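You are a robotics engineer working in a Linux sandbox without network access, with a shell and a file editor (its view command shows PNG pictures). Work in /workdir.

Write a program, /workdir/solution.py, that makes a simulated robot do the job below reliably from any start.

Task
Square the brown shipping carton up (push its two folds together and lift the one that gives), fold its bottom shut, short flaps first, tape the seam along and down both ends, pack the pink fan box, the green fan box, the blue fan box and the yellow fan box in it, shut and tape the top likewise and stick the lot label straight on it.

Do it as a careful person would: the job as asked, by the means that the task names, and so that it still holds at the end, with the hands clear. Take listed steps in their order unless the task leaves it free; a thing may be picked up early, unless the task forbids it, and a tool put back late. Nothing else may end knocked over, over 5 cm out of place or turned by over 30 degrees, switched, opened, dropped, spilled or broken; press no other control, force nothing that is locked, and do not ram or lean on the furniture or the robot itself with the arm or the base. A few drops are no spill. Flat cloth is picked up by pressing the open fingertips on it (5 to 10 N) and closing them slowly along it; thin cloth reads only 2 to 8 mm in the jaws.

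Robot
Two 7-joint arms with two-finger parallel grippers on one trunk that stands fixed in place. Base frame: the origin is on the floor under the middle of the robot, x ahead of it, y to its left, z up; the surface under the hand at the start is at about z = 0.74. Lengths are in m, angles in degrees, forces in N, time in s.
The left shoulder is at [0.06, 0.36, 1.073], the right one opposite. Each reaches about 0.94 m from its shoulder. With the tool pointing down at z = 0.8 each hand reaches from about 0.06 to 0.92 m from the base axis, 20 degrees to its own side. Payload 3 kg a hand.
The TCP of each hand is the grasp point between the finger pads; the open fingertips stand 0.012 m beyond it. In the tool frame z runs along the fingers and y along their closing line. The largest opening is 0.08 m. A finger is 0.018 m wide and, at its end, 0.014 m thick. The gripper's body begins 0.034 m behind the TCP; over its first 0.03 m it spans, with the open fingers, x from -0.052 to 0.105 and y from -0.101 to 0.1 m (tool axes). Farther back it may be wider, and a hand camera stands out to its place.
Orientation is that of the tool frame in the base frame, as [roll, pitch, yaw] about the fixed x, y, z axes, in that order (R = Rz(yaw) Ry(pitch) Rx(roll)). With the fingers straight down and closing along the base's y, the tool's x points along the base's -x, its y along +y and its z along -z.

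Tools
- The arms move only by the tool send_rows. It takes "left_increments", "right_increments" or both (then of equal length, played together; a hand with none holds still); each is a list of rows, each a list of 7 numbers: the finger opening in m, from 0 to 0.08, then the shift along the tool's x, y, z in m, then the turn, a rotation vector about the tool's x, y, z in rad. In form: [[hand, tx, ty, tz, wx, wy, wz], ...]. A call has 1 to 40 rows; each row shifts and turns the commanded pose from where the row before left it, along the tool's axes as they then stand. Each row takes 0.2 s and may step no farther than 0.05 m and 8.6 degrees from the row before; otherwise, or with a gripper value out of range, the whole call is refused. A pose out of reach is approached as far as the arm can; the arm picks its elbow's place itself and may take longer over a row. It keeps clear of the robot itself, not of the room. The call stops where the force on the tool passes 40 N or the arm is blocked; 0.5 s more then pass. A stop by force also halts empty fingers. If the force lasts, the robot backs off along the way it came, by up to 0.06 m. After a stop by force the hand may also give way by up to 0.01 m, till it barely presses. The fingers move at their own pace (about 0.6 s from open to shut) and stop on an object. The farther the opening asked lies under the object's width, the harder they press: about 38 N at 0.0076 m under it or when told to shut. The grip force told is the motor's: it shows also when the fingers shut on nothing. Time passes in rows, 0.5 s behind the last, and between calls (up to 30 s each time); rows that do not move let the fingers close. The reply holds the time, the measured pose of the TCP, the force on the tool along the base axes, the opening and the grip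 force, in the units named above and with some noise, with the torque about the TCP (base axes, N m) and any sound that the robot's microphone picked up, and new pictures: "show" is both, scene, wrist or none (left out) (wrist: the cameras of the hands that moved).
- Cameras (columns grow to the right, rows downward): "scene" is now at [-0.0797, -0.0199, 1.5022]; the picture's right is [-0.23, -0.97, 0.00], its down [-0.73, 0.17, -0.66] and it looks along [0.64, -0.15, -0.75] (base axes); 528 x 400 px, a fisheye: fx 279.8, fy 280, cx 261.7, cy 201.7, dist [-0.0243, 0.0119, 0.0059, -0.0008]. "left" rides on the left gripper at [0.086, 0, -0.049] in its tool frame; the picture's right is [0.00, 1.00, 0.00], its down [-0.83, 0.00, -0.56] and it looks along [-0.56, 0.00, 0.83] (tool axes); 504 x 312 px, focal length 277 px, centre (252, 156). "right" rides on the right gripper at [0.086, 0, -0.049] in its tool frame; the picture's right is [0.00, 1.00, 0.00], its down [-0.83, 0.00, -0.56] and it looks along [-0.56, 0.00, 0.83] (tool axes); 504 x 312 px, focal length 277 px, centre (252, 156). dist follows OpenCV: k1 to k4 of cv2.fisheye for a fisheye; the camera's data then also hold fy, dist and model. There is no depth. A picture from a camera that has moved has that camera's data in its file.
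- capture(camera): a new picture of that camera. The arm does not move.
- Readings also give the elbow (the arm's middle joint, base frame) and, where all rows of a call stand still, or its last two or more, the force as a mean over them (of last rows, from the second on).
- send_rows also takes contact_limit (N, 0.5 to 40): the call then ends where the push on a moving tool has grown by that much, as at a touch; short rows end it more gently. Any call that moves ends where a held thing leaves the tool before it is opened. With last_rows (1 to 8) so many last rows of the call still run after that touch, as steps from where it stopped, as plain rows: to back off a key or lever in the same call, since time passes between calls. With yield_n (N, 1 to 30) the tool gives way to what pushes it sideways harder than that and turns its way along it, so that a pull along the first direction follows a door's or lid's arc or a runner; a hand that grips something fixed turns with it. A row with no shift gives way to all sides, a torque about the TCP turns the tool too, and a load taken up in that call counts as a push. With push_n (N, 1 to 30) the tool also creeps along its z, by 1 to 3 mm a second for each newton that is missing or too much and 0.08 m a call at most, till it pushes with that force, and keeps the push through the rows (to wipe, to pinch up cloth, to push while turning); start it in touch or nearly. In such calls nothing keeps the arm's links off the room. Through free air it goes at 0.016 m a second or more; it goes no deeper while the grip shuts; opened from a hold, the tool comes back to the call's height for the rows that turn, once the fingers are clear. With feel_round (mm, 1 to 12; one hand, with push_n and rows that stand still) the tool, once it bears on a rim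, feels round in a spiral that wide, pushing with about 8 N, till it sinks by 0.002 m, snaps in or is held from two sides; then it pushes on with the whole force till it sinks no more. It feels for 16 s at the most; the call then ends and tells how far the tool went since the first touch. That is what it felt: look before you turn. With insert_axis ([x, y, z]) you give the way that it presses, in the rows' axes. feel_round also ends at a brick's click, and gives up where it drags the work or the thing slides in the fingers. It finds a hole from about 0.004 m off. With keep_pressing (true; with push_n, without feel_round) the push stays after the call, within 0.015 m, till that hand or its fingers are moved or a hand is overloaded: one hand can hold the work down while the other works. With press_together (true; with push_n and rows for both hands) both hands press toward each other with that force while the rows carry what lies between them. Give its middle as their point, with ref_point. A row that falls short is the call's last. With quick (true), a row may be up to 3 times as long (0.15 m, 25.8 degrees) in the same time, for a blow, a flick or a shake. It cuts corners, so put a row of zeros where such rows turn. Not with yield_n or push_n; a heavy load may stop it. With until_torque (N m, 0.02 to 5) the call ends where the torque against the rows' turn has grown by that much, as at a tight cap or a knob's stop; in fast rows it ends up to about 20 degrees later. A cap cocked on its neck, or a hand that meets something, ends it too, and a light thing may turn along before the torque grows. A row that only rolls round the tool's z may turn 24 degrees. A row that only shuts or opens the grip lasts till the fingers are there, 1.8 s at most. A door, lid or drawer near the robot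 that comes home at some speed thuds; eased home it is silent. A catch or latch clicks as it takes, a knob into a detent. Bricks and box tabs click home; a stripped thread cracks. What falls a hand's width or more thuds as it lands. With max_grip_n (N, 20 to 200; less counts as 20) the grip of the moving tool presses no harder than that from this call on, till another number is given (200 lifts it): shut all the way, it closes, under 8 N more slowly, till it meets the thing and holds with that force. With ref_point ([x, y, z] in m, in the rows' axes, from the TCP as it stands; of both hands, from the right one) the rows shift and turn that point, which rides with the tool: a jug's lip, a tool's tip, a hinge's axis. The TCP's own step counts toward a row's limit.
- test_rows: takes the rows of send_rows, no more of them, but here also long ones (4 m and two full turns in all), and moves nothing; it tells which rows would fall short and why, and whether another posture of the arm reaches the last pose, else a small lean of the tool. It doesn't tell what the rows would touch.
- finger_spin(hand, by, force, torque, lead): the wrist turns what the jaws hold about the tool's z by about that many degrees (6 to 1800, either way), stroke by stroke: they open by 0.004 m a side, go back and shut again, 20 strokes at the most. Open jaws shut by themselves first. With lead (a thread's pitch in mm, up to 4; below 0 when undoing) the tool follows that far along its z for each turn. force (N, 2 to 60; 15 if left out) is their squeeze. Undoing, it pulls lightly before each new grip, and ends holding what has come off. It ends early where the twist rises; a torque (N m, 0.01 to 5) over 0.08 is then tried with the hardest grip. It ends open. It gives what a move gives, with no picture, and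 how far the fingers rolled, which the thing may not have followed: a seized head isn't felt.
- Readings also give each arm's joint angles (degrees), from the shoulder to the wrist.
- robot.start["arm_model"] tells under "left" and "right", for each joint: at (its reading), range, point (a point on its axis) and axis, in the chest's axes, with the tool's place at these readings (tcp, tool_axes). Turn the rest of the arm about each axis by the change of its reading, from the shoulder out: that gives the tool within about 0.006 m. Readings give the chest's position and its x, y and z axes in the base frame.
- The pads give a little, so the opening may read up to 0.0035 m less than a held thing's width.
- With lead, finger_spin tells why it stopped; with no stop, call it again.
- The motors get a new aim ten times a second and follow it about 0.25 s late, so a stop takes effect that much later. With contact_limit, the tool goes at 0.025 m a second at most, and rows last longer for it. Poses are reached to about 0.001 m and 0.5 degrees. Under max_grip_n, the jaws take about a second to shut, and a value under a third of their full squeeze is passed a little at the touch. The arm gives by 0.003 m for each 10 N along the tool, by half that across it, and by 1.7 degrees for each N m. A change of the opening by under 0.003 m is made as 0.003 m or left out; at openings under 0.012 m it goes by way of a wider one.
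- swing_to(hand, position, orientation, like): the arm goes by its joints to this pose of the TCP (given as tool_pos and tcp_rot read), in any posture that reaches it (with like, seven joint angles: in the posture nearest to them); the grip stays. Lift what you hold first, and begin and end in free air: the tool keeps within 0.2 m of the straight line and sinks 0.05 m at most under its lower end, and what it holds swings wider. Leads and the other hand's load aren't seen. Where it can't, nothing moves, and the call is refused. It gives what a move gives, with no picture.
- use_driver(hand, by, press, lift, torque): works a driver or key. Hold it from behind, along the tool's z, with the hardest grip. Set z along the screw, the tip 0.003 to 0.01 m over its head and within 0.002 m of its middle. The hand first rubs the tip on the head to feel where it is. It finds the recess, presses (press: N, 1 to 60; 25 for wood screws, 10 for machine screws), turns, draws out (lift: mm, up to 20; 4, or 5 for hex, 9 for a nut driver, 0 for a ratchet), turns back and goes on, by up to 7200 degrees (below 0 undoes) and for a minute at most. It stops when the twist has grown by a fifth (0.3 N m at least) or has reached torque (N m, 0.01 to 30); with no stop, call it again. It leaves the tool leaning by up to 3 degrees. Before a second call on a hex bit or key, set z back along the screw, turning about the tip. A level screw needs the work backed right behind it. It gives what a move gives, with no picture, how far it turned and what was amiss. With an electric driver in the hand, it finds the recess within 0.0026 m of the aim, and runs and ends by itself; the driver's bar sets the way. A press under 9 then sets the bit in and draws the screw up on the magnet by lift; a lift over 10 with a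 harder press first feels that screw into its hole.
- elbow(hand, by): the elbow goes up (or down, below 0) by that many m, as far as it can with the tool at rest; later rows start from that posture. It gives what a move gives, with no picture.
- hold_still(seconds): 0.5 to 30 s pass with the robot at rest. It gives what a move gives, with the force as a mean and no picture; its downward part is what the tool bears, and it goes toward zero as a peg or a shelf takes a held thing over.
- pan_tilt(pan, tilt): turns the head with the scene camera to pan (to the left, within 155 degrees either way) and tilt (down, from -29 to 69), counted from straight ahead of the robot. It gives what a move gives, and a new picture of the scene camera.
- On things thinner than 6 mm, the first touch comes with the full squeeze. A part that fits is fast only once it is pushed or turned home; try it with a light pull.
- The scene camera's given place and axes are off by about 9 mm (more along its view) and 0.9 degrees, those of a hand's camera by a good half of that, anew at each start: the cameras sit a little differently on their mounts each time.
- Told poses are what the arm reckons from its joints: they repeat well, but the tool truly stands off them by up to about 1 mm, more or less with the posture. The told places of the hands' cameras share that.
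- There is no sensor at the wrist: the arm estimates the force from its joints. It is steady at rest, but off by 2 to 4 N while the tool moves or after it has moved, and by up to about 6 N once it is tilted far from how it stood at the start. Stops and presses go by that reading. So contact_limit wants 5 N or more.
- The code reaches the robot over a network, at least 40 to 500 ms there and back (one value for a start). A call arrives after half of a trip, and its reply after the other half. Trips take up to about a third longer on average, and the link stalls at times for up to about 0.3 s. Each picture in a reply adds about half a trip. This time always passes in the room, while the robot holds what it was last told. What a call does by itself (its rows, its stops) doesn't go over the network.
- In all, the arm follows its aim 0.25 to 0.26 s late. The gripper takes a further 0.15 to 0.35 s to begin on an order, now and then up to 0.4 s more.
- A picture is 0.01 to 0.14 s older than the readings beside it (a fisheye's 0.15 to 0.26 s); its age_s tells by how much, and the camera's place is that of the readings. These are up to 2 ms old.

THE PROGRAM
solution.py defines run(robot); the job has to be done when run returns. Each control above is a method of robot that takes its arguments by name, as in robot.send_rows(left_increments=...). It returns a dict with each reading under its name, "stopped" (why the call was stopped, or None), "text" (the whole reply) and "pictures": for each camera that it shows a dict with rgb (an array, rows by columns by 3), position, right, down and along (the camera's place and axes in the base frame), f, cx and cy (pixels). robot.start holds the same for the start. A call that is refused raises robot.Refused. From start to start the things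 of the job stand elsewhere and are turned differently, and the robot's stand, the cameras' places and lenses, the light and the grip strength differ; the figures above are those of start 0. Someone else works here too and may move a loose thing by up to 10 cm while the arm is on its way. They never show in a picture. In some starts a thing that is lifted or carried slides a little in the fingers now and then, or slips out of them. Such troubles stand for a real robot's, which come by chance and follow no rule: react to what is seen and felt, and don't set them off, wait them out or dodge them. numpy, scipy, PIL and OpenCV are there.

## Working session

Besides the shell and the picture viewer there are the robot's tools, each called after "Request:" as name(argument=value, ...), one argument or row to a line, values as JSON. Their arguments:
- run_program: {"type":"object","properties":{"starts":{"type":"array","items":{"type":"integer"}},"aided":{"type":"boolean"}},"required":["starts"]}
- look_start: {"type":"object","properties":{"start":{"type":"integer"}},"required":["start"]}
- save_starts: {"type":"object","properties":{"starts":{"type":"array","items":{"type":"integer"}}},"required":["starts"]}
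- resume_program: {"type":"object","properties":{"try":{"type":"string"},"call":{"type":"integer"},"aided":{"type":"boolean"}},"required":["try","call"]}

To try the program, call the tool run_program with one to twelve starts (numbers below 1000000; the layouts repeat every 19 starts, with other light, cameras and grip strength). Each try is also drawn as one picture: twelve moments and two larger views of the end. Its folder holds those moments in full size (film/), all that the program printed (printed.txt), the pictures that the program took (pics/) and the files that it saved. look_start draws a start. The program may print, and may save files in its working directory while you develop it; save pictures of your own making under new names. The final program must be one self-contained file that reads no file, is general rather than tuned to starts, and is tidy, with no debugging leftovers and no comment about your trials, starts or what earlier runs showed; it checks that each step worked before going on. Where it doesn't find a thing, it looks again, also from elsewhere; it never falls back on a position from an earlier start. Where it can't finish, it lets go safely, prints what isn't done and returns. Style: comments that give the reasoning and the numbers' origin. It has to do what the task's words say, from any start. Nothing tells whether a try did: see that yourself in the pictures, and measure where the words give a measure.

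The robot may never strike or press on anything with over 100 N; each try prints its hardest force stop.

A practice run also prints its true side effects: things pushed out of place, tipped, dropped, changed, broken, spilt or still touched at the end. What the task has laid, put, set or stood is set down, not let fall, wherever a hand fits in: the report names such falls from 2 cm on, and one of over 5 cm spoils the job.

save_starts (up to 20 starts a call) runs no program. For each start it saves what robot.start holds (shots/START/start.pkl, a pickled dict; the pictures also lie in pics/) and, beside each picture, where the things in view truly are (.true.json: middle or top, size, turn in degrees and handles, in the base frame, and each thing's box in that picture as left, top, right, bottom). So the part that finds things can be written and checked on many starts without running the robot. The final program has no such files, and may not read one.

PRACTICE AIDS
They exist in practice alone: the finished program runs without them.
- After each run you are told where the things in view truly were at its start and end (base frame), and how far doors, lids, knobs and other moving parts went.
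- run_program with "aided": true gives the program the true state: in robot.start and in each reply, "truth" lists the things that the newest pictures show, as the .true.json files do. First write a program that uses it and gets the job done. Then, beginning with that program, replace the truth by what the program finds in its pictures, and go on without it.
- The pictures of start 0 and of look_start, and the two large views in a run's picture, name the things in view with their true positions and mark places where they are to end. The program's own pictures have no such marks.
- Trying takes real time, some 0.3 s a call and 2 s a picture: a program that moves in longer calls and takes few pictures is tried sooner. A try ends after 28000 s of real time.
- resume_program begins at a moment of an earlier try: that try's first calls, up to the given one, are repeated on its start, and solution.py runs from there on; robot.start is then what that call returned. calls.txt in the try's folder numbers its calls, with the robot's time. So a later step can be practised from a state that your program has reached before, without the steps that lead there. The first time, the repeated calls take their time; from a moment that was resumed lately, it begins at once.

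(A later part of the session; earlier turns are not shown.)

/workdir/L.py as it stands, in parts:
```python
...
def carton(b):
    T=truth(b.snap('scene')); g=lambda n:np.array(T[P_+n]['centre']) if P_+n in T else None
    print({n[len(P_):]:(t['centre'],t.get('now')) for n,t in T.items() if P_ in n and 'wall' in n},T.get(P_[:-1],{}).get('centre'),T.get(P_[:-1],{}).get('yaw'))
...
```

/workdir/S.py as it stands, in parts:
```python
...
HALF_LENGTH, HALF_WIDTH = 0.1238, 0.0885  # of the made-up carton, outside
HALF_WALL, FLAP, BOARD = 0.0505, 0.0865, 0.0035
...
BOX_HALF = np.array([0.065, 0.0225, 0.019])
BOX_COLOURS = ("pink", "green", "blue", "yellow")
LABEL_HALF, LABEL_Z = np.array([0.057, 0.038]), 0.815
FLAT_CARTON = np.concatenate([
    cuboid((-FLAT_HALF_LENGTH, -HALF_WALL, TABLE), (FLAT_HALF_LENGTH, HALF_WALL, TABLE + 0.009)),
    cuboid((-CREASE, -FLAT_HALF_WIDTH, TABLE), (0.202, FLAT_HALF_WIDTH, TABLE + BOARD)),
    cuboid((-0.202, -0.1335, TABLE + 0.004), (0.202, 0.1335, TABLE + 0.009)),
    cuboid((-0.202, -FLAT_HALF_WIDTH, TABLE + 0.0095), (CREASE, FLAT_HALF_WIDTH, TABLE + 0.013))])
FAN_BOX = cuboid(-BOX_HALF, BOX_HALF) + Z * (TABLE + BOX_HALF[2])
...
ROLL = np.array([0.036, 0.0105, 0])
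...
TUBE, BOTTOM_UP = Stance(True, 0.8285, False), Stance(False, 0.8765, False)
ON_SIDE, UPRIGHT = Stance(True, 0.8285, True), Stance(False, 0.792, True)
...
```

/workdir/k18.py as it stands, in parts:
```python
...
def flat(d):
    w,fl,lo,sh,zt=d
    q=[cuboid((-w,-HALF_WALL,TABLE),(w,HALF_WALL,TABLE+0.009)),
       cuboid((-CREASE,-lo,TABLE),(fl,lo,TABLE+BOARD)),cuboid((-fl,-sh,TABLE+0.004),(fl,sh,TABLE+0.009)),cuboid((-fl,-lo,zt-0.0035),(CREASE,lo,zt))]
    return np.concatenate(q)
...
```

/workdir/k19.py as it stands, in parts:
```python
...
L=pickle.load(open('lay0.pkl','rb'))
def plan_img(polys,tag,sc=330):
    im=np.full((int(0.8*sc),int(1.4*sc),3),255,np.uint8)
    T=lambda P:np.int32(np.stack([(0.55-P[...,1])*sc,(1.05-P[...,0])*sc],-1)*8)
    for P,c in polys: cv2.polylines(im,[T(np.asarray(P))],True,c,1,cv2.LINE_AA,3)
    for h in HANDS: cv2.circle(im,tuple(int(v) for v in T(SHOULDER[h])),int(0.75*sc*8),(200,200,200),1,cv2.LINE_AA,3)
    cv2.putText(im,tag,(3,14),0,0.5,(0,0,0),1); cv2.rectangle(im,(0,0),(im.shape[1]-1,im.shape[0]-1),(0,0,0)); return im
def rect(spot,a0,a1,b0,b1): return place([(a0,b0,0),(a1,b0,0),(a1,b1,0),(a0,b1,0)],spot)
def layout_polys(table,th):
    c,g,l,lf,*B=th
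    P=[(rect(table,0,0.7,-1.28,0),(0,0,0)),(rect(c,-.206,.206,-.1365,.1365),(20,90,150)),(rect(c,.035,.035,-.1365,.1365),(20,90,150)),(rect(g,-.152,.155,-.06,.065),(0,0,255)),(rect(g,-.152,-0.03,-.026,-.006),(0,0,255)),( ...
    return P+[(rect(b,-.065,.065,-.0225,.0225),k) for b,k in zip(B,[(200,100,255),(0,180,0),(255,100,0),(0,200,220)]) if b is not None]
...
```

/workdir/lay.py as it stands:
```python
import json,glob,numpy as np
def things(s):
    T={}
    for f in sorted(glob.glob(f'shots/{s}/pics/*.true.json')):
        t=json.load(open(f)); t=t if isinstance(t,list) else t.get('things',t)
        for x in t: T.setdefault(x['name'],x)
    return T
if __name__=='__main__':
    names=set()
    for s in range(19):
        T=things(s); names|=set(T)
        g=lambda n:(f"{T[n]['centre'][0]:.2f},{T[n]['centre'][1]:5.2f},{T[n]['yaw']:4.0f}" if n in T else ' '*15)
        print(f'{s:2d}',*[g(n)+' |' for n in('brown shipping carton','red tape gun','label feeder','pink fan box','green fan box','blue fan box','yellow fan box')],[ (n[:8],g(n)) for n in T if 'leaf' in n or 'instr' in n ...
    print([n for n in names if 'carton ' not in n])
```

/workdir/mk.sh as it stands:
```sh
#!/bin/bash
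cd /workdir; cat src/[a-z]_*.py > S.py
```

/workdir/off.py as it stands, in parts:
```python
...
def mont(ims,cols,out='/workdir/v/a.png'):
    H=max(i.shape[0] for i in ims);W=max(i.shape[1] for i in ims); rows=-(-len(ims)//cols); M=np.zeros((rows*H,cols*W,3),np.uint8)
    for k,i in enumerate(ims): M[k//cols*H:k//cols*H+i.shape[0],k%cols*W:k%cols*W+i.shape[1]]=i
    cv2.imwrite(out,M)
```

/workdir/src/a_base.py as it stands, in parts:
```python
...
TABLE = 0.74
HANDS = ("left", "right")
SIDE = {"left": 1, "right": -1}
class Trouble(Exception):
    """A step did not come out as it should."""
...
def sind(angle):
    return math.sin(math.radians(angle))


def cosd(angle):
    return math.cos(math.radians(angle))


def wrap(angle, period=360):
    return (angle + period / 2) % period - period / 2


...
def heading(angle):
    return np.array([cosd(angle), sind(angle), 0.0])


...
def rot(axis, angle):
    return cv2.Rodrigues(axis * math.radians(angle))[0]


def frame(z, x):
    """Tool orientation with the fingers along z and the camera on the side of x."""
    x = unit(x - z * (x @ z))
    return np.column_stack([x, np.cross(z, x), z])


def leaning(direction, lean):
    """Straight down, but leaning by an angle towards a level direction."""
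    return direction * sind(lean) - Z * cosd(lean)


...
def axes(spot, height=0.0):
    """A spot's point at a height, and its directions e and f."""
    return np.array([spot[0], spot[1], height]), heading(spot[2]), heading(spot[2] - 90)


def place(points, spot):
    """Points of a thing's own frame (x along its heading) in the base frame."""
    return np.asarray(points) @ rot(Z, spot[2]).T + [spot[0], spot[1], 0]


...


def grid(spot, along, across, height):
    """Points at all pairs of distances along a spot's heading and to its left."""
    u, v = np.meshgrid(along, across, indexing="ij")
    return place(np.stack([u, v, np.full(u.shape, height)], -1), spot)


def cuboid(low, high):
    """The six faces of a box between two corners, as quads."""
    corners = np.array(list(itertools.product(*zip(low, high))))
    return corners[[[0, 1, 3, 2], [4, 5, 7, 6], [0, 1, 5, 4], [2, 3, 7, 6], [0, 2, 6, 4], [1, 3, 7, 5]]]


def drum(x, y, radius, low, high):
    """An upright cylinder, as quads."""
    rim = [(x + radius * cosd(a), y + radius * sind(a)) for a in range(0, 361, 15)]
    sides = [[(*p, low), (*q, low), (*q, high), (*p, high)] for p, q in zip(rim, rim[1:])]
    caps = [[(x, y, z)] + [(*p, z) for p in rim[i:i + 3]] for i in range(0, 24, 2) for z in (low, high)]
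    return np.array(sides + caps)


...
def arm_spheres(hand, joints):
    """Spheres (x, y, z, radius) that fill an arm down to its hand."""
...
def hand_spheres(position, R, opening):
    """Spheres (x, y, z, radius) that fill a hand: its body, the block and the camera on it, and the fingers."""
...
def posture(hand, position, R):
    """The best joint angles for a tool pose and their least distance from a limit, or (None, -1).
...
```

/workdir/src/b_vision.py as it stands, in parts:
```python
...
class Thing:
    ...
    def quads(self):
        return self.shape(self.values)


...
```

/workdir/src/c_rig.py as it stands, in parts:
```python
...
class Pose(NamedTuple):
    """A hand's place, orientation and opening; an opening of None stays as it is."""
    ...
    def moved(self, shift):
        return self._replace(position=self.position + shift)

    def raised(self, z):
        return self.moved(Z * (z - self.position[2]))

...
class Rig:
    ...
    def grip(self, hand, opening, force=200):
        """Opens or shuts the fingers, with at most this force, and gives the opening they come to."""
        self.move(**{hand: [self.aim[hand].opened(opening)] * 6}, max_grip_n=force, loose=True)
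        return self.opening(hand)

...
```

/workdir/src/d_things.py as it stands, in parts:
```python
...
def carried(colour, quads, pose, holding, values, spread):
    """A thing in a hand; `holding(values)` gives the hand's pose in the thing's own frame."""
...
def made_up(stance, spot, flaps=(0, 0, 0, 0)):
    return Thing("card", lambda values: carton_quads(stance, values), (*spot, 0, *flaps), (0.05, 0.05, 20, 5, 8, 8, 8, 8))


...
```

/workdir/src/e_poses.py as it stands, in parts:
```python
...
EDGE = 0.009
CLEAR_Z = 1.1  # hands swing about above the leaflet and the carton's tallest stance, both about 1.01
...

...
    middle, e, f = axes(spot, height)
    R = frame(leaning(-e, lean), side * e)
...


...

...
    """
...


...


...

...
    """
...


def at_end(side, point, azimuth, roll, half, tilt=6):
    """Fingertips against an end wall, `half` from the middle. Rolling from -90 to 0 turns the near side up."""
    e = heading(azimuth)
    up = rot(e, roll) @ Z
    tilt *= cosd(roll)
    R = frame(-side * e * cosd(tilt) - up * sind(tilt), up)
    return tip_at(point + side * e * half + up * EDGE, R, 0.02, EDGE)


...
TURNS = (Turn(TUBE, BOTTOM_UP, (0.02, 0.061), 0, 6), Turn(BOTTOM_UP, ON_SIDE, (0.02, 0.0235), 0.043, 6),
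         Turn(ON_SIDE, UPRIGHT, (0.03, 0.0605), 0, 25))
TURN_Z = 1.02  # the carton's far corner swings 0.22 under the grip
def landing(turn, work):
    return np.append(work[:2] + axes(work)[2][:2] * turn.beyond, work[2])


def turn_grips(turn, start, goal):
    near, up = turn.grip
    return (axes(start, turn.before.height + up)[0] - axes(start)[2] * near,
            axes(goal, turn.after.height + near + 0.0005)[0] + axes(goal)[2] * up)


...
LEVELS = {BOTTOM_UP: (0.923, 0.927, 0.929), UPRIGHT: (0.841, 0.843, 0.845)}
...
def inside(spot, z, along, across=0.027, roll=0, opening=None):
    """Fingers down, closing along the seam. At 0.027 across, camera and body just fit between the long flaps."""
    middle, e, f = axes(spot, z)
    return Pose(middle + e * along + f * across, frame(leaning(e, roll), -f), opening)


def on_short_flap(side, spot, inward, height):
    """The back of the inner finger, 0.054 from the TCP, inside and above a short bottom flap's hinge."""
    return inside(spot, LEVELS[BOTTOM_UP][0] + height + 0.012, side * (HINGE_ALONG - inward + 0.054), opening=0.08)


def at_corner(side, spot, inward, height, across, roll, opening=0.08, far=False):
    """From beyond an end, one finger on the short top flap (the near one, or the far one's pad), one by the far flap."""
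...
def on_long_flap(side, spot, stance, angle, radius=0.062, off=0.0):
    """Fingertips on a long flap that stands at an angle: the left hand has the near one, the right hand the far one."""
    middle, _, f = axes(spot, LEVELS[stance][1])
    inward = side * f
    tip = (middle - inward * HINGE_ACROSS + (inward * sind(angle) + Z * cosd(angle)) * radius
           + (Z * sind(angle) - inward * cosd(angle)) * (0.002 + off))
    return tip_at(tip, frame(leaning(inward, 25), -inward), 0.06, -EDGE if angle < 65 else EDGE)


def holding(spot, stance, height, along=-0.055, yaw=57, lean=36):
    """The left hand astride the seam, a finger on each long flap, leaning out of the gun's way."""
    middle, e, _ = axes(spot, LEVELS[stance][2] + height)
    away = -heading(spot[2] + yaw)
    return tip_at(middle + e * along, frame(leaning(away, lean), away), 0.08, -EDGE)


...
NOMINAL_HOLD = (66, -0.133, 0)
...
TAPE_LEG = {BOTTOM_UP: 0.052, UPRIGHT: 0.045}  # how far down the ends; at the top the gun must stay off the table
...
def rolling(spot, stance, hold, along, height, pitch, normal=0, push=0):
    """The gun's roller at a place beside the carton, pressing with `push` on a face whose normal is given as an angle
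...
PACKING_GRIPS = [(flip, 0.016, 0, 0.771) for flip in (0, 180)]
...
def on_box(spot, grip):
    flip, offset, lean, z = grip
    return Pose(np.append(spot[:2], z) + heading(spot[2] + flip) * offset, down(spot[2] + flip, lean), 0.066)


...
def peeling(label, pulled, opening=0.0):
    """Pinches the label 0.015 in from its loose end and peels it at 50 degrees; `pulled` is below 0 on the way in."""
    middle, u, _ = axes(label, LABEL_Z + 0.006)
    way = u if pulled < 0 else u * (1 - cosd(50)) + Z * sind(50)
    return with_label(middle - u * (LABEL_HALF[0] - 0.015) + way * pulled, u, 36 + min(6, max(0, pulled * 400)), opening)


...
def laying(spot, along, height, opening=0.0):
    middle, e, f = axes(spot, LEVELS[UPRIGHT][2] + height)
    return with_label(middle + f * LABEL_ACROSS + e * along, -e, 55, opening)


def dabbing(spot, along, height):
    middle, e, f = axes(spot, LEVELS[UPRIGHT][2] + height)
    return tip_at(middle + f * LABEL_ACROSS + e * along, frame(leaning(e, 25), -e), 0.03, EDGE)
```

```bash
cd /workdir; python3 - <<'EOF'
s=open('src/e_poses.py').read()
a=s.index('def at_fold'); b=s.index('def at_end')
s=s[:a]+'''def at_fold(side, spot, along, height, lean, flank):
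    """A point of the fingers' flank (x, z in the tool's frame) at a fold of the carton; the hand leans to the left."""
    middle, e, f = axes(spot, height)
    R = frame(leaning(-e, lean), side * e)
    return Pose(middle + e * along - f * 0.015 - R @ [flank[0], 0, flank[1]], R, 0.04)


def raising(spot, angle, squeeze):
    """The right fold goes straight up till the end walls (0.17 long) stand at an angle; the left hand follows the other.

    From 40 degrees on the hands lean: the left one stays clear of its wall, the right one comes to rest on its edge.
    """
    lean = min(30, max(0, angle - 40))
    left = at_fold(1, spot, 0.204 - squeeze - 0.17 * (1 - cosd(angle)), 0.7415 + 0.018 * sind(0.8 * lean), 0.8 * lean,
                   (-EDGE, 0.012))
    return left, at_fold(-1, spot, squeeze - 0.2055, max(0.7535, 0.7475 + 0.17 * sind(angle)), lean, (-EDGE, 0))


RAISED_AT = -0.036  # how far along the flat carton's e the tube's lower wall then lies


def leaning_over(spot, angle, radius=0.1695):
    """The right hand on the tube's upper right edge, with the end walls at an angle; `spot` is that of the lower wall.

    The fingers just touch at a radius of 0.1745 round the lower right edge; less presses the tube onto the table.
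    """
    return at_fold(-1, spot, -0.12 - radius * cosd(angle - 4), TABLE + BOARD + radius * sind(angle - 4), 30, (0, 0))


'''+s[b:]
open('src/e_poses.py','w').write(s)
s=open('src/a_base.py').read()
s=s.replace('''def grid(spot''','''def shifted(spot, along, left=0.0, turn=0.0):
    """A spot moved along its heading and to its left, and turned."""
    return np.array([*place([along, left, 0], spot)[:2], spot[2] + turn])


def grid(spot''')
open('src/a_base.py','w').write(s)
EOF
cat > src/f_plan.py <<'EOF'


# ---------------------------------------------------------------- planning where to work
# A `block` (spot, low corner, high corner) is something to keep clear of. A trial gives a score: 1 or more is at ease,
# 0 or less is impossible.

ROOM, MARGIN = 0.015, 10  # distance from things and from a joint's limit that count as at ease


def feeder_blocks(label):
    return [(label, (-0.028, -0.062, TABLE), (0.087, 0.062, LABEL_Z)), (label, (*-LABEL_HALF, 0.808), (*LABEL_HALF, LABEL_Z))]


def leaflet_blocks(leaflet):
    return [(leaflet, (0.026 * i, -0.21, TABLE), (0.2, 0.21, TABLE + 0.053 * (i + 1))) for i in range(5)]


def gun_blocks(gun):
    return [(gun, (-0.153, -0.028, TABLE), (0, -0.004, 0.785)), (gun, (-0.02, -0.045, TABLE), (0.092, 0.066, 0.798)),
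            (gun, (0.06, -0.064, TABLE), (0.156, 0.02, 0.798))]


def box_block(box):
    return box, (*-BOX_HALF[:2], TABLE), (*BOX_HALF[:2], TABLE + 2 * BOX_HALF[2])


def carton_block(spot, top):
    return spot, (-HALF_LENGTH, -HALF_WIDTH, TABLE), (HALF_LENGTH, HALF_WIDTH, top)


def gap(spheres, blocks):
    least = 1.0
    for spot, low, high in blocks:
        local = (spheres[:, :3] - [spot[0], spot[1], 0]) @ rot(Z, spot[2])
        beyond = np.maximum(low - local, local - high)
        least = min(least, (np.linalg.norm(np.maximum(beyond, 0), axis=1) + np.minimum(beyond.max(1), 0) - spheres[:, 3]).min())
    return least


def rims(quads):
    """Points along the edges of quads, as spheres without size."""
    points = quads[:, :, None] + (np.roll(quads, -1, 1) - quads)[:, :, None] * np.arange(8)[:, None] / 8
    return np.pad(points.reshape(-1, 3), ((0, 0), (0, 1)))


def filled(use):
    """The spheres that a use of space fills, and the ease of reaching it. A use is (hand, pose) or spheres."""
    if isinstance(use, np.ndarray):
        return use, 1
    hand, pose = use
    joints, margin = posture(hand, pose.position, pose.R)
    spheres = hand_spheres(pose.position, pose.R, 0.08 if pose.opening is None else pose.opening)
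    return spheres if joints is None else np.concatenate([spheres, arm_spheres(hand, joints)]), margin / MARGIN


def trials(uses, blocks, room=ROOM):
    for use in uses:
        spheres, ease = filled(use)
        yield min(ease, gap(spheres, blocks) / room)


def best_of(candidates, tried, what):
    """The first candidate that is at ease in all its trials, or else the one whose worst trial is best."""
    best, best_score = None, 0
    for candidate in candidates:
        score = 1
        for trial in tried(candidate):
            score = min(score, trial)
            if score <= best_score:
                break
        else:
            best, best_score = candidate, score
            if score == 1:
                break
    if best is None:
        raise Trouble(f"there is no room for {what}")
    return best


def depth_on(table, point):
    """How far a point lies inside the table's front and left edges."""
    ahead, left, _ = (np.append(point[:2], 0) - axes(table)[0]) @ rot(Z, table[2])
    return min(ahead, -left)


def turn_uses(turn, start, goal, tilt):
    first, last = turn_grips(turn, start, goal)
    for hand, side in SIDE.items():
        for half in (0.118, 0.145):
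            yield hand, at_end(side, last, goal[2], 0, half, tilt)
            yield hand, at_end(side, first, start[2], -90, half)
        yield hand, at_end(side, np.append(last[:2], CLEAR_Z), goal[2], 0, 0.19)
        yield hand, at_end(side, np.append(first[:2], CLEAR_Z), start[2], -90, 0.19)
    for stance, spot in ((turn.before, start), (turn.after, goal)):
        yield rims(made_up(stance, spot).quads())


def work_uses(work):
    """The outermost poses of all that is done at the work spot, but for the label."""
    for side in (-1, 1):
        yield "left", inside(work, 0.783, side * 0.027, roll=side * 13, opening=0.066)
        yield "left", inside(work, 1.0, side * 0.014, roll=side * 13, opening=0.066)
    for turn, following in zip(TURNS[::-1], TURNS[-2::-1]):
        yield from turn_uses(turn, landing(following, work), landing(turn, work), turn.tilt)
    for hand, side in SIDE.items():
        yield hand, at_corner(side, work, 0.024, -0.008, 0.023, -43, 0.02)
        yield hand, at_corner(side, work, 0.024, 0.004, 0.045, -7, 0.064, True)
        yield hand, at_corner(side, work, -0.015, 0.05, 0.023, -25)
        yield hand, on_short_flap(side, work, -0.02, 0.17)
        for stance in LEVELS:
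            yield hand, on_long_flap(side, work, stance, 0, off=0.02).moved(Z * 0.1)
            yield hand, on_long_flap(side, work, stance, 84, 0.047)
    for stance, leg in TAPE_LEG.items():
        for along in (-0.055, 0.02):
            yield "left", holding(work, stance, -0.014, along)
        for along, height, pitch in ((0.17, 0.05, -80), (0.16, -leg, -80), (-0.112, 0.012, -38), (-0.226, -leg, -38)):
            yield "right", rolling(work, stance, NOMINAL_HOLD, along, height, pitch)
    for pose in (laying(work, 0.042, 0.18), laying(work, 0.032, 0.035), laying(work, 0.09, 0.04)):
        yield "left", pose
    yield "right", dabbing(work, -0.052, 0)


def nose_use(work):
    """The gun's nose where the top tape begins."""
    middle, e, _ = axes(work, LEVELS[UPRIGHT][2] - TAPE_LEG[UPRIGHT])
    return np.array([(*(middle + e * 0.17 + Z * 0.02), 0.04), (*(middle + e * 0.22 + Z * 0.1), 0.056)])


def peel_uses(label):
    return [("left", peeling(label, pulled, 0.04)) for pulled in (-0.035, 0)]


def flat_rims(spot):
    return rims(place(FLAT_CARTON[[5, 17]], spot))


def squaring_uses(spot, work):
    yield flat_rims(spot)
    for angle, squeeze in ((72, 0.002), (0, -0.008)):
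        yield from zip(HANDS, raising(spot, angle, squeeze))
    tube = shifted(spot, RAISED_AT)
    yield "right", leaning_over(tube, 135)
    yield from turn_uses(TURNS[0], tube, work, TURNS[0].tilt)
    leaning_tube = made_up(TUBE, shifted(tube, 0.075))
    leaning_tube.values[3] = -45
    yield rims(leaning_tube.quads())


def spots_near(spot, table, depths, lefts, headings, per_degree):
    """Spots at some depths on the table, the nearest to a wished one first."""
    spots = [np.array([table[0] + depth - (y - table[1]) * math.tan(math.radians(table[2])), y, angle])
             for depth in depths for y in lefts for angle in headings]
    return sorted(spots, key=lambda other: np.linalg.norm((other - spot) * [1, 1, per_degree]))


def plan_work(table, label, blocks):
    """Where the carton is folded, packed and taped. Turned a little to the right, both arms reach round it best."""
    def tried(work):
        yield (depth_on(table, work) - 0.095) / 0.02
        yield gap(nose_use(work), feeder_blocks(label)) / ROOM
        yield from trials(peel_uses(label), [carton_block(work, LEVELS[UPRIGHT][2])])
        yield from trials(work_uses(work), blocks)

    spots = spots_near((0.52, -0.2, 70), table, np.arange(0.11, 0.24, 0.015), np.arange(-0.3, 0.1, 0.02), (60, 65, 70, 75, 80), 0.005)
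    return best_of(spots, tried, "the work")


def drag_points(start, goal, share):
    """Where the two hands press on a carton that is dragged; they pass side by side half way."""
    spot = start + (goal - start) * share
    across = heading(80 + (goal[2] - start[2]) * (share - 0.5)) * 0.1
    return {hand: axes(spot)[0] + side * across for hand, side in SIDE.items()}


def plan_drag(start, goal, table, blocks):
    """The spots through which the flat carton is dragged: straight, or by way of one where it has room to turn."""
    leeway = min(ROOM, gap(flat_rims(start), blocks) - 0.002)

    def tried(way):
        for a, b in zip(way, way[1:]):
            for share in np.linspace(0.1, 1, 10):
                yield (gap(flat_rims(a + (b - a) * share), blocks) - leeway) / 0.002 + 1
                yield min(depth_on(table, point) for point in drag_points(a, b, share).values()) / 0.03

    turning = [shifted((*start[:2], 0), x, y, start[2]) for x in np.arange(-0.16, 0.1, 0.02) for y in np.arange(-0.1, 0.11, 0.02)]
    turning.sort(key=lambda via: np.linalg.norm((via - start)[:2]) + np.linalg.norm((via - goal)[:2]))
    return best_of([[start, goal]] + [[start, via, goal] for via in turning], tried, "dragging the carton")


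def plan_squaring(flat, work, table, blocks):
    """The spot nearest to the flat carton at which it can be squared up and then taken between the hands."""
    def tried(spot):
        yield (depth_on(table, spot) - 0.08) / 0.02
        yield from trials(squaring_uses(spot, work), blocks)

    spots = spots_near(flat, table, np.arange(0.1, 0.26, 0.02), np.arange(-0.36, 0, 0.02), range(65, 101, 5), 0.002)
    return best_of([flat] * (65 <= flat[2] <= 100) + spots, tried, "squaring the carton")


def grip_trials(box, grip, blocks):
    pose = on_box(box, grip)
    return trials([("left", pose), ("left", pose.raised(0.92))], blocks + [box_block(box)], 0.008)


def plan_box_place(box, grip, taken, table, blocks):
    """A place for a box that is clear of the spheres `taken` and where it can be picked up for packing."""
    def tried(spot):
        yield min(depth_on(table, corner) for corner in place(FAN_BOX[4], spot)) / 0.02
        yield gap(taken, [box_block(spot)]) / 0.03
        yield gap(rims(place(FAN_BOX, spot)), blocks) / 0.045
        yield from grip_trials(spot, grip, blocks)
        yield from grip_trials(spot, PACKING_GRIPS[grip[0] // 180], blocks)

    spots = [np.array([x, y, angle + grip[0]]) for x in np.arange(0.36, 0.82, 0.03) for y in np.arange(-0.1, 0.5, 0.03)
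             for angle in (0, 90, -90, 180)]
    spots.sort(key=lambda spot: np.linalg.norm((spot - box)[:2]) + 0.0005 * abs(wrap(spot[2] - box[2])))
    return best_of(spots, tried, "a box")
EOF
./mk.sh; cat > k21.py <<'EOF'
from k19 import *
import time,sys
def layout(s):
    tb,th=L[s]; T=lay.things(s); c,g,l,lf=[np.array(v) for v in th[:4]]
    B={k:np.array([*T[k+' fan box']['centre'][:2],T[k+' fan box']['yaw']]) for k in BOX_COLOURS}
    if 'lot label' in T: l=np.array([*T['lot label']['centre'][:2],wrap(T['lot label']['yaw']+90,180)])
    if s==16: c[2]=176
    c[2]=c[2]%180 if s!=16 else c[2]
    return tb,c,g,l,lf,B
if __name__=='__main__':
  ims=[]
  for s in (map(int,sys.argv[1:]) if sys.argv[1:] else range(19)):
    tb,c,g,l,lf,B=layout(s); blocks=feeder_blocks(l)+leaflet_blocks(lf)+gun_blocks(g); t0=time.time(); P=layout_polys(tb,[c,g,l,lf,*B.values()])
    try:
        W=plan_work(tb,l,blocks); sc=list(trials(work_uses(W),blocks)); pe=min(trials(peel_uses(l),[carton_block(W,.845)])); t1=time.time()
        P.append((rect(W,-.124,.124,-.0885,.0885),(255,0,255)))
        print(s,'W',W.round(2),round(depth_on(tb,W),2),round(min(sc),2),np.argmin(sc),'peel',round(pe,2),'nose',round(gap(nose_use(W),feeder_blocks(l)),3),round(t1-t0,1),end=' | ')
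        Q=plan_squaring(c,W,tb,blocks); sc=list(trials(squaring_uses(Q,W),blocks)); P.append((rect(Q,-.206,.206,-.1365,.1365),(255,200,0)))
        print('Q',Q.round(2),round(min(sc),2),np.argmin(sc),round(time.time()-t1,1),end=' | ')
        if Q is not c: print([v.round(2) for v in plan_drag(c,Q,tb,blocks)[1:-1]],end='')
        print()
    except Trouble as e: print(s,e)
    ims.append(plan_img(P,str(s)))
  mont(ims,4)
EOF
python3 k21.py
```

```text
0 there is no room for the work
1 W [ 0.43 -0.26 80.  ] 0.11 0.6 6 peel 0.69 nose 0.112 1.4 | Traceback (most recent call last):
  File "/workdir/k21.py", line 18, in <module>
    Q=plan_squaring(c,W,tb,blocks); sc=list(trials(squaring_uses(Q,W),blocks)); P.append((rect(Q,-.206,.206,-.1365,.1365),(255,200,0)))
  File "/workdir/S.py", line 1104, in plan_squaring
    return best_of([flat] * (65 <= flat[2] <= 100) + spots, tried, "squaring the carton")
                   ~~~~~~~^~~~~~~~~~~~~~~~~~~~~~~~
TypeError: can't multiply sequence by non-int of type 'numpy.bool'
```

```bash
cd /workdir; python3 - <<'EOF'
s=open('src/f_plan.py').read()
s=s.replace('''        yield from trials(peel_uses(label), [carton_block(work, LEVELS[UPRIGHT][2])])
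''','')
s=s.replace('''    for pose in (laying(work, 0.042, 0.18), laying(work, 0.032, 0.035), laying(work, 0.09, 0.04)):
        yield "left", pose
    yield "right", dabbing(work, -0.052, 0)
''','')
s=s.replace('''def peel_uses(label):
    return [("left", peeling(label, pulled, 0.04)) for pulled in (-0.035, 0)]


''','')
s=s.replace('''best_of([flat] * (65 <= flat[2] <= 100) + spots,''','''best_of([flat, *spots] if 65 <= flat[2] <= 100 else spots,''')
s=s.replace('''def grip_trials(''','''def plan_labelling(carton, label, table, blocks):
    """The spot nearest to the shut carton at which it leaves the hand room to come at the label."""
    def tried(spot):
        yield (depth_on(table, spot) - 0.085) / 0.02
        yield gap(rims(made_up(UPRIGHT, spot, (90,) * 4).quads()), blocks) / ROOM
        yield from trials([("left", peeling(label, pulled, 0.04)) for pulled in (-0.035, 0)], [carton_block(spot, 0.845)])
        yield from trials([("left", laying(spot, 0.042, 0.18)), ("left", laying(spot, 0.032, 0.035)),
                           ("left", laying(spot, 0.09, 0.04)), ("right", dabbing(spot, -0.052, 0))], blocks)

    spots = spots_near(carton, table, np.arange(0.105, 0.24, 0.02), np.arange(-0.44, 0.2, 0.02), [carton[2]], 0)
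    return best_of([carton, *spots], tried, "labelling the carton")


def grip_trials(''')
open('src/f_plan.py','w').write(s)
s=open('k21.py').read()
s=s.replace("pe=min(trials(peel_uses(l),[carton_block(W,.845)])); ","").replace("'peel',round(pe,2),","")
s=s.replace("        print()\n","        K=plan_labelling(W,l,tb,blocks); print(' K',(K-W).round(2)[:2],[round(filled(('left',peeling(l,p)))[1],1) for p in(-.035,0,.115)]); P.append((rect(K,-.124,.124,-.0885,.0885),(0,200,0)))\n")
open('k21.py','w').write(s)
EOF
./mk.sh; python3 k21.py
```

```text
0 W [ 0.54 -0.2  70.  ] 0.12 1 16 nose 0.102 0.2 | Q [ 0.52 -0.38 91.96] 1 0 0.1 |  K [0.  0.2] [np.float64(2.3), np.float64(1.6), np.float64(0.8)]
1 W [ 0.48 -0.12 80.  ] 0.15 1 16 nose 0.088 2.2 | Q [ 0.47 -0.23 90.71] 1 0 0.1 |  K [ 0.01 -0.2 ] [np.float64(5.6), np.float64(5.3), np.float64(5.0)]
2 there is no room for the work
3 W [ 0.46 -0.2  80.  ] 0.14 1 16 nose 0.105 3.3 | Q [ 0.51 -0.19 87.28] 1 0 0.1 |  K [0. 0.] [np.float64(4.6), np.float64(4.6), np.float64(5.6)]
4 W [ 0.48 -0.18 80.  ] 0.12 1 16 nose 0.103 3.8 | Q [ 0.51 -0.14 90.  ] 1 0 0.2 | [] K [0. 0.] [np.float64(2.6), np.float64(2.7), np.float64(4.7)]
5 there is no room for the work
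6 W [ 0.57 -0.18 80.  ] 0.11 0.32 3 nose 0.096 7.1 | Q [ 0.64 -0.22 95.  ] 1 0 0.4 | [] K [0. 0.] [np.float64(1.4), np.float64(1.8), np.float64(2.9)]
7 W [ 0.53 -0.16 75.  ] 0.15 1 16 nose 0.098 0.8 | Q [ 0.53 -0.36 75.  ] 1 0 0.4 | [] K [-0.03  0.16] [np.float64(3.0), np.float64(2.7), np.float64(2.5)]
8 W [ 0.54 -0.16 75.  ] 0.12 1 16 nose 0.126 0.6 | Q [ 0.59 -0.32 95.  ] 1 0 0.4 | [] K [-0.   0.2] [np.float64(3.1), np.float64(2.5), np.float64(1.9)]
9 W [ 0.51 -0.2  80.  ] 0.12 1 16 nose 0.108 1.8 | Q [ 0.55 -0.18 85.  ] 1 0 0.2 | [] K [0. 0.] [np.float64(3.6), np.float64(3.7), np.float64(4.7)]
10 W [ 0.53 -0.16 80.  ] 0.12 1 16 nose 0.128 1.1 | Q [ 0.58 -0.33 79.7 ] 1 0 0.1 |  K [-0.   -0.12] [np.float64(3.2), np.float64(4.0), np.float64(3.2)]
11 W [ 0.51 -0.2  80.  ] 0.12 0.83 20 nose 0.098 7.1 | Q [ 0.52 -0.18 95.  ] 1 0 0.5 | [] K [0. 0.] [np.float64(5.9), np.float64(5.9), np.float64(5.0)]
12 W [ 0.51 -0.12 80.  ] 0.14 1 16 nose 0.095 2.1 | Q [  0.51  -0.3  100.  ] 1 0 0.1 | [] K [ 0.01 -0.12] [np.float64(1.1), np.float64(1.4), np.float64(3.0)]
13 W [ 0.48 -0.22 80.  ] 0.11 0.59 20 nose 0.096 6.6 | Q [ 0.51 -0.24 75.  ] 1 0 1.1 | [] K [0. 0.] [np.float64(5.2), np.float64(5.1), np.float64(5.6)]
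14 W [ 0.54 -0.18 80.  ] 0.11 0.49 20 nose 0.081 5.7 | Q [ 0.57 -0.2  90.  ] 1 0 0.2 | [] K [0. 0.] [np.float64(3.6), np.float64(3.7), np.float64(4.7)]
15 W [ 0.56 -0.18 80.  ] 0.11 0.76 3 nose 0.142 14.7 | Q [ 0.57 -0.3  85.  ] 1 0 0.3 | [] K [ 0.01 -0.08] [np.float64(4.1), np.float64(3.3), np.float64(1.4)]
16 W [ 0.45 -0.02 80.  ] 0.12 0.74 29 nose 0.078 5.3 | Q [  0.42  -0.12 100.  ] 0.77 19 2.1 | [] K [ 0.   -0.22] [np.float64(4.9), np.float64(5.3), np.float64(5.4)]
17 W [ 0.53 -0.1  80.  ] 0.11 0.54 50 nose 0.114 15.5 | Q [ 0.59 -0.28 90.  ] 1 0 0.6 | [] K [ 0.02 -0.1 ] [np.float64(1.3), np.float64(1.7), np.float64(2.9)]
18 there is no room for the work
```

```bash
cd /workdir; cat > k22.py <<'EOF'
from k21 import *
def why(uses,blocks,th=1):
    out=[]
    for i,u in enumerate(uses):
        sp,e=filled(u); g=[gap(sp,[b]) for b in blocks]
        if e<th: out.append(f'{i}{u[0][0]}:j{e:.1f}')
        if min(g)<ROOM*th: out.append(f"{i}{'' if isinstance(u,np.ndarray) else u[0][0]}:b{np.argmin(g)}={min(g)*1000:.0f}")
    return ' '.join(out)
if __name__=='__main__':
  for s in map(int,sys.argv[1:]):
    tb,c,g,l,lf,B=layout(s); blocks=feeder_blocks(l)+leaflet_blocks(lf)+gun_blocks(g)
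    for a in (70,80,90):
      for y in (-0.2,-0.14,-0.08):
        W=np.array([tb[0]+0.11-(y-tb[1])*math.tan(math.radians(tb[2])),y,a]); print(s,W.round(2),why(work_uses(W),blocks))
EOF
python3 k22.py 2 5 18 14 13
```

```text
2 [ 0.6 -0.2 70. ] 0l:j0.2 1l:j0.3 2l:j-0.1 3l:j-0.1 4l:b1=-10 5l:b1=1 6l:b1=-10 7l:b1=-14 18l:j0.7 18l:b1=-11 20l:j0.7 20l:b1=-11 50r:j-0.1
2 [ 0.6  -0.14 70.  ] 4l:b0=-10 5l:b1=4 6l:b0=-10 7l:b0=9 16:b1=9 17:b1=12 18l:b0=-11 20l:b0=-11 30:b1=14 31:b1=9 32l:b1=14 44r:j0.3 50r:j-0.1 56r:j0.7
2 [ 0.6  -0.08 70.  ] 4l:b1=4 6l:b0=4 16:b1=1 17:b1=2 18l:b0=0 20l:b0=9 30:b1=0 31:b1=1 44r:j-0.1 50r:j-0.1 51r:j-0.1 56r:j-0.1
2 [ 0.6 -0.2 80. ] 0l:j0.6 2l:j-0.1 3l:j-0.1 4l:b1=-6 6l:b1=-10 18l:b1=-8 20l:b1=-11 44r:j-0.1 50r:j-0.1
2 [ 0.6  -0.14 80.  ] 4l:b0=-3 6l:b0=5 16:b1=15 18l:b0=-5 20l:b0=1 31:b1=15 44r:j-0.1 46r:j0.9 50r:j-0.1
2 [ 0.6  -0.08 80.  ] 4l:b0=5 16:b1=5 17:b1=12 18l:b0=9 30:b1=9 31:b1=5 44r:j-0.1 46r:j-0.1 50r:j-0.1 51r:j-0.1 56r:j-0.1
2 [ 0.6 -0.2 90. ] 2l:j-0.1 3l:j-0.1 4l:b1=5 6l:b0=5 18l:b1=9 20l:b0=9 44r:j-0.1 46r:j0.9 50r:j-0.1 53r:j0.5
2 [ 0.6  -0.14 90.  ] 3l:j0.9 4l:b0=5 6l:b0=9 18l:b0=9 20l:b0=11 44r:j-0.1 46r:j-0.1 50r:j-0.1
2 [ 0.6  -0.08 90.  ] 44r:j-0.1 46r:j-0.1 50r:j-0.1 51r:j0.2 56r:j-0.1
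5 [ 0.58 -0.2  70.  ] 2l:j-0.1 3l:j-0.1 18l:b1=7 20l:b1=3 50r:j0.2
5 [ 0.58 -0.14 70.  ] 6l:b0=14 18l:b1=3 20l:b1=1 50r:j-0.1
5 [ 0.58 -0.08 70.  ] 4l:b1=6 6l:b1=2 18l:b1=2 20l:b1=1 44r:j0.6 50r:j-0.1 56r:j-0.1
5 [ 0.58 -0.2  80.  ] 2l:j-0.1 3l:j-0.1 50r:j0.6
5 [ 0.58 -0.14 80.  ] 6l:b1=6 18l:b1=12 20l:b1=10 44r:j0.1 50r:j-0.1
5 [ 0.58 -0.08 80.  ] 4l:b1=5 6l:b1=5 18l:b1=9 20l:b1=9 44r:j-0.1 46r:j0.8 50r:j-0.1 56r:j-0.1
5 [ 0.58 -0.2  90.  ] 2l:j-0.1 3l:j-0.1 44r:j0.3
5 [ 0.58 -0.14 90.  ] 44r:j-0.1 50r:j-0.1
5 [ 0.58 -0.08 90.  ] 6l:b1=15 20l:b1=14 44r:j-0.1 46r:j-0.1 50r:j-0.1 56r:j0.3
18 [ 0.59 -0.2  70.  ] 0l:j0.6 1l:j0.8 2l:j-0.1 3l:j-0.1 6l:b1=12 18l:b1=2 20l:b1=-2 50r:j-0.1
18 [ 0.59 -0.14 70.  ] 4l:b0=8 6l:b1=-6 18l:b1=-2 20l:b1=-7 44r:j0.8 50r:j-0.1
18 [ 0.59 -0.08 70.  ] 4l:b1=-5 6l:b0=3 18l:b1=-8 20l:b1=2 44r:j-0.1 50r:j-0.1 51r:j0.3 56r:j-0.1
18 [ 0.59 -0.2  80.  ] 2l:j-0.1 3l:j-0.1 18l:b1=13 20l:b1=12 44r:j0.1 50r:j-0.1
18 [ 0.59 -0.14 80.  ] 4l:b1=5 6l:b1=5 18l:b1=9 20l:b1=9 44r:j-0.1 50r:j-0.1
18 [ 0.59 -0.08 80.  ] 4l:b1=5 6l:b0=5 18l:b1=9 20l:b0=9 44r:j-0.1 46r:j-0.1 50r:j-0.1 51r:j0.4 56r:j-0.1
18 [ 0.59 -0.2  90.  ] 2l:j-0.1 3l:j-0.1 20l:b1=14 44r:j-0.1 50r:j0.2 53r:j0.9
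18 [ 0.59 -0.14 90.  ] 4l:b1=10 6l:b1=6 18l:b1=11 20l:b1=9 44r:j-0.1 46r:j0.1 50r:j-0.1
18 [ 0.59 -0.08 90.  ] 44r:j-0.1 46r:j-0.1 50r:j-0.1 51r:j0.7 56r:j-0.1
14 [ 0.54 -0.2  70.  ] 3l:j0.9 6l:b1=13 18l:b1=2 20l:b1=-1
14 [ 0.54 -0.14 70.  ] 4l:b1=1 6l:b1=-10 18l:b1=-3 20l:b1=-11
14 [ 0.54 -0.08 70.  ] 4l:b1=-8 6l:b1=-10 18l:b1=-10 20l:b1=-11 50r:j-0.1
14 [ 0.54 -0.2  80.  ] 3l:j0.7 18l:b1=9 20l:b1=7
14 [ 0.54 -0.14 80.  ] 4l:b0=5 6l:b0=5 18l:b0=9 20l:b1=8
14 [ 0.54 -0.08 80.  ] 4l:b1=5 6l:b0=5 18l:b0=9 20l:b0=9 50r:j-0.1
14 [ 0.54 -0.2  90.  ] 3l:j0.5 20l:b1=12
14 [ 0.54 -0.14 90.  ] 4l:b1=5 6l:b1=5 18l:b1=9 20l:b1=9
14 [ 0.54 -0.08 90.  ] 4l:b1=5 6l:b1=9 18l:b1=9 20l:b1=12 44r:j0.8 50r:j-0.1
13 [ 0.48 -0.2  70.  ] 6l:b1=13 18l:b1=2 20l:b1=-2
13 [ 0.48 -0.14 70.  ] 4l:b1=5 6l:b1=-9 18l:b1=-3 20l:b1=-10 29r:j0.9
13 [ 0.48 -0.08 70.  ] 4l:b1=-8 6l:b1=-10 15r:j0.9 18l:b1=-9 20l:b1=-11 29r:j0.4
13 [ 0.48 -0.2  80.  ] 18l:b1=10 20l:b1=7
13 [ 0.48 -0.14 80.  ] 4l:b0=10 6l:b1=5 18l:b1=11 20l:b1=6
13 [ 0.48 -0.08 80.  ] 4l:b1=5 6l:b0=5 18l:b0=9 20l:b1=7
13 [ 0.48 -0.2  90.  ] 20l:b1=12
13 [ 0.48 -0.14 90.  ] 4l:b1=7 6l:b1=5 18l:b1=9 20l:b1=9
13 [ 0.48 -0.08 90.  ] 4l:b1=5 6l:b1=10 18l:b1=9 20l:b1=12
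```

```bash
cd /workdir; python3 - <<'EOF'
s=open('src/e_poses.py').read()
s=s.replace('''    """Fingertips against an end wall, `half` from the middle. Rolling from -90 to 0 turns the near side up."""
    e = heading(azimuth)
    up = rot(e, roll) @ Z
''','''    """Fingertips against an end wall, `half` from the middle. Rolling from -90 to 0 turns the near side up.

    The left hand lags by 15 degrees, which lifts the far end of its body over the label feeder.
    """
    e = heading(azimuth)
    up = rot(e, roll - 15 * (side > 0)) @ Z
''')
s=s.replace("(0.03, 0.0605), 0, 25)","(0.028, 0.058), 0, 25)")
s=s.replace('''    """Fingertips on a long flap that stands at an angle: the left hand has the near one, the right hand the far one."""''',
'''    """Fingertips on a long flap that stands at an angle: the left hand has the near one, the right hand the far one.

    The hands lean apart as their fingertips come together.
    """''')
s=s.replace("frame(leaning(inward, 25), -inward), 0.06","frame(leaning(inward, min(25, 5 + angle / 3)), -inward), 0.06")
open('src/e_poses.py','w').write(s)
s=open('src/f_plan.py').read()
s=s.replace("ROOM, MARGIN = 0.015, 10","ROOM, MARGIN = 0.012, 8")
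s=s.replace('''        yield "left", inside(work, 1.0, side * 0.014, roll=side * 13, opening=0.066)
''','''        yield "left", inside(work, 0.88, side * 0.014, roll=side * 13, opening=0.066)
    yield "left", inside(work, 1.0, 0)
''')
s=s.replace("((0.17, 0.05, -80), (0.16, -leg, -80),","((0.18, 0.02, -60), (0.17, -leg, -80), (0.124, 0.012, -80),")
s=s.replace("np.arange(0.11, 0.24, 0.015), np.arange(-0.3, 0.1, 0.02), (60, 65, 70, 75, 80), 0.005)","np.arange(0.11, 0.22, 0.02), np.arange(-0.26, -0.03, 0.02), (65, 70, 75, 80), 0.005)")
open('src/f_plan.py','w').write(s)
s=open('k21.py').read().replace("[round(filled(('left',peeling(l,p)))[1],1) for p in(-.035,0,.115)]","round(min(filled(('left',peeling(l,p)))[1] for p in(-.035,0,.115)),1)"); open('k21.py','w').write(s)
EOF
./mk.sh; python3 k21.py
```

```text
0 W [ 0.54 -0.2  70.  ] 0.13 1 17 nose 0.097 0.2 | Q [ 0.52 -0.38 91.96] 1 0 0.1 |  K [-0.   0.2] 1.0
1 W [ 0.47 -0.18 80.  ] 0.15 1 17 nose 0.072 1.0 | Q [ 0.47 -0.23 90.71] 1 0 0.1 |  K [-0.03 -0.12] 6.2
2 there is no room for the work
3 W [ 0.47 -0.2  80.  ] 0.15 1 17 nose 0.096 2.1 | Q [ 0.51 -0.19 87.28] 1 0 0.1 |  K [0. 0.] 5.7
4 W [ 0.48 -0.18 80.  ] 0.13 1 17 nose 0.099 3.0 | Q [ 0.51 -0.14 90.  ] 1 0 0.2 | [] K [0. 0.] 3.3
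5 W [ 0.6  -0.16 80.  ] 0.13 1 17 nose 0.092 0.4 | Q [ 0.65 -0.24 75.  ] 1 0 0.1 | [] K [0. 0.] 4.4
6 W [ 0.57 -0.06 75.  ] 0.11 0.77 52 nose 0.082 1.8 | Q [ 0.64 -0.22 95.  ] 1 0 0.3 | [] K [ 0.02 -0.04] 1.7
7 W [ 0.5 -0.2 70. ] 0.13 1 17 nose 0.09 0.2 | Q [ 0.53 -0.34 95.  ] 1 0 0.3 | [] K [-0.01 -0.14] 3.2
8 W [ 0.54 -0.2  70.  ] 0.13 1 17 nose 0.089 0.2 | Q [ 0.59 -0.32 95.  ] 1 0 0.4 | [] K [-0.01  0.24] 2.4
9 W [ 0.52 -0.2  80.  ] 0.13 1 17 nose 0.104 1.0 | Q [ 0.55 -0.18 85.  ] 1 0 0.3 | [] K [0. 0.] 4.4
10 W [ 0.54 -0.2  70.  ] 0.13 1 17 nose 0.082 0.2 | Q [ 0.58 -0.33 79.7 ] 1 0 0.1 |  K [-0.01 -0.06] 4.0
11 W [ 0.51 -0.2  80.  ] 0.13 1 17 nose 0.094 1.1 | Q [ 0.54 -0.18 85.  ] 1 0 0.4 | [] K [0. 0.] 6.2
12 W [ 0.5  -0.16 75.  ] 0.13 1 17 nose 0.071 0.7 | Q [  0.51  -0.3  100.  ] 1 0 0.1 | [] K [-0.01 -0.06] 1.3
13 W [ 0.48 -0.22 80.  ] 0.11 0.87 21 nose 0.096 3.3 | Q [ 0.53 -0.2  90.  ] 1 0 0.8 | [] K [0. 0.] 6.4
14 W [ 0.54 -0.06 80.  ] 0.11 0.97 19 nose 0.079 1.8 | Q [ 0.57 -0.2  90.  ] 1 0 0.2 | [] K [ 0.02 -0.1 ] 4.4
15 W [ 0.58 -0.18 70.  ] 0.13 1 17 nose 0.092 0.3 | Q [ 0.57 -0.3  85.  ] 1 0 0.2 | [] K [-0.01 -0.08] 1.8
16 W [ 0.43 -0.08 80.  ] 0.11 0.88 19 nose 0.057 1.8 | Q [  0.44  -0.04 100.  ] 1 0 1.0 | [] K [ 0.02 -0.16] 6.2
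17 W [ 0.56 -0.16 80.  ] 0.13 1 17 nose 0.072 0.7 | Q [ 0.59 -0.28 95.  ] 1 0 0.5 | [] K [-0.   -0.04] 1.6
18 W [ 0.59 -0.16 80.  ] 0.11 1 17 nose 0.086 1.1 | Q [ 0.66 -0.24 90.  ] 1 0 0.4 | [] K [ 0.02 -0.06] 4.8
```

```bash
cd /workdir; python3 k22.py 2 6; python3 - <<'EOF'
from k21 import *
for s in (2,4,16): print(s,[v.round(3) for v in layout(s)[:5]])
EOF
```

```text
2 [ 0.6 -0.2 70. ] 0l:j0.2 2l:j-0.1 3l:j-0.1 4l:j-0.1 5l:b1=-8 6l:b1=-16 7l:b1=-16 8l:b1=-19 19l:b1=-10 20l:b1=10 21l:b1=-14 22l:b1=-3
2 [ 0.6  -0.14 70.  ] 5l:b0=-8 6l:b1=-18 7l:b0=-8 8l:b0=-10 17:b1=9 19l:b1=-13 21l:b0=-14 32:b1=9
2 [ 0.6  -0.08 70.  ] 5l:b1=6 6l:b0=12 7l:b0=7 17:b1=1 18:b1=2 19l:b0=-1 31:b1=0 32:b1=1 52r:j-0.1 53r:j-0.1
2 [ 0.6 -0.2 80. ] 0l:j0.8 2l:j-0.1 3l:j-0.1 4l:j-0.1 5l:b1=-3 6l:b1=7 7l:b1=-8 8l:b1=3 19l:b1=-6 21l:b1=-7
2 [ 0.6  -0.14 80.  ] 5l:b0=1 7l:b1=10 19l:b0=-5 21l:b0=1
2 [ 0.6  -0.08 80.  ] 17:b1=5 18:b1=12 31:b1=9 32:b1=5 52r:j-0.1 53r:j-0.1
2 [ 0.6 -0.2 90. ] 2l:j-0.1 3l:j-0.1 4l:j-0.1 19l:b1=9 21l:b1=6 55r:j0.6
2 [ 0.6  -0.14 90.  ] 
2 [ 0.6  -0.08 90.  ] 52r:j-0.1 53r:j-0.1
6 [ 0.57 -0.2  70.  ] 2l:j0.8 3l:j0.6 4l:j1.0 19l:b1=4 21l:b1=1
6 [ 0.57 -0.14 70.  ] 7l:b1=5 19l:b1=0 21l:b1=-1
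6 [ 0.57 -0.08 70.  ] 5l:b1=11 19l:b1=-1 21l:b1=0
6 [ 0.57 -0.2  80.  ] 2l:j0.8 3l:j0.2
6 [ 0.57 -0.14 80.  ] 
6 [ 0.57 -0.08 80.  ] 
6 [ 0.57 -0.2  90.  ] 2l:j0.8 3l:j0.0
6 [ 0.57 -0.14 90.  ] 
6 [ 0.57 -0.08 90.  ] 
2 [array([0.49 , 0.358, 0.   ]), array([ 0.727, -0.34 , 91.052]), array([ 0.717, -0.67 , 17.911]), array([ 0.775,  0.003, 25.   ]), array([ 0.926, -0.392, -1.095])]
4 [array([ 0.358,  0.501, -0.5  ]), array([ 0.527, -0.159, 89.865]), array([ 0.568, -0.494,  9.461]), array([0.695, 0.13 , 0.   ]), array([ 0.824, -0.189, -1.02 ])]
16 [array([0.313, 0.4  , 1.   ]), array([  0.543,  -0.163, 176.   ]), array([ 0.514, -0.535, 10.462]), array([ 0.616,  0.031, 12.   ]), array([ 0.759, -0.295, -6.9  ])]
```

```bash
cd /workdir; python3 - <<'EOF'
s=open('src/f_plan.py').read()
s=s.replace("(depth_on(table, work) - 0.095) / 0.02","(depth_on(table, work) - 0.089) / 0.02").replace("(65, 70, 75, 80), 0.005)","range(65, 91, 5), 0.005)")
open('src/f_plan.py','w').write(s)
EOF
./mk.sh; cat > k23.py <<'EOF'
from k21 import *
HEAD=np.concatenate([cuboid((-0.152,-0.026,-0.015),(-0.028,-0.006,0.015)),cuboid((-0.03,-0.03,-0.029),(0.155,0.0,0.029)),cuboid((0.11,-0.0625,-0.029),(0.155,0,0.029)),drum(*ROLL[:2],0.054,-0.024,0.024)])
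def sg(a,b): return (np.linalg.norm(a[:,None,:3]-b[None,:,:3],axis=-1)-a[:,None,3]-b[None,:,3]).min()
for W in (np.array([0.52,-0.2,70]),np.array([0.6,-0.14,90]),np.array([0.45,-0.1,80])):
  for st in (BOTTOM_UP,):
    Ls,_=filled(('left',holding(W,st,-0.014))); f=axes(W)[2]
    for name,path in (('old',[(-0.2,.1,-75,0),(-.1,.1,-80,.08),(.1,.1,-80,.05),(.17,.05,-80,0),(.16,-.05,-80,0)]),
                      ('new',[(-0.24,.1,-60,0.04),(-.14,.1,-45,.085),(.08,.1,-45,.085),(.18,.05,-55,.05),(.19,0,-68,0),(.16,-.05,-80,0)])):
        out=[]
        path=np.array(path)
        for a,b in zip(path,path[1:]):
            r=[]
            for t in np.linspace(0,1,6):
                k=a+(b-a)*t; p=rolling(W,st,NOMINAL_HOLD,*k[:3]).moved(f*k[3]); Rs,e=filled(('right',p))
                G=rims(carried('gun',HEAD,p,gun_holding,NOMINAL_HOLD,(1,1,1)).quads())
                r.append((sg(G,Ls)*1000,sg(Rs,Ls)*1000,e*MARGIN))
            out.append(np.min(r,0).round().astype(int))
        print(W,name,*out)
EOF
python3 k23.py
```

```text
[ 0.52 -0.2  70.  ] old [-22 237  35] [-12 183  17] [ 38 140  17] [44 80 32]
[ 0.52 -0.2  70.  ] new [ 19 253  44] [ -1 190  53] [ 37 119  60] [49 85 58] [44 80 51]
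[ 0.6  -0.14 90.  ] old [-22 237  -1] [-12 167  -1] [ 4 87 -1] [ 1 26 -1]
[ 0.6  -0.14 90.  ] new [ 19 292  -1] [ -1 190  -1] [ 28 119   5] [-6 52 20] [-6 26 21]
[ 0.45 -0.1  80.  ] old [-22 217  44] [-12 100  27] [-8 30 27] [ -4 -45  37]
[ 0.45 -0.1  80.  ] new [ 19 234  56] [ -1 176  61] [-5 65 65] [-11  -7  63] [-11 -45  55]
```

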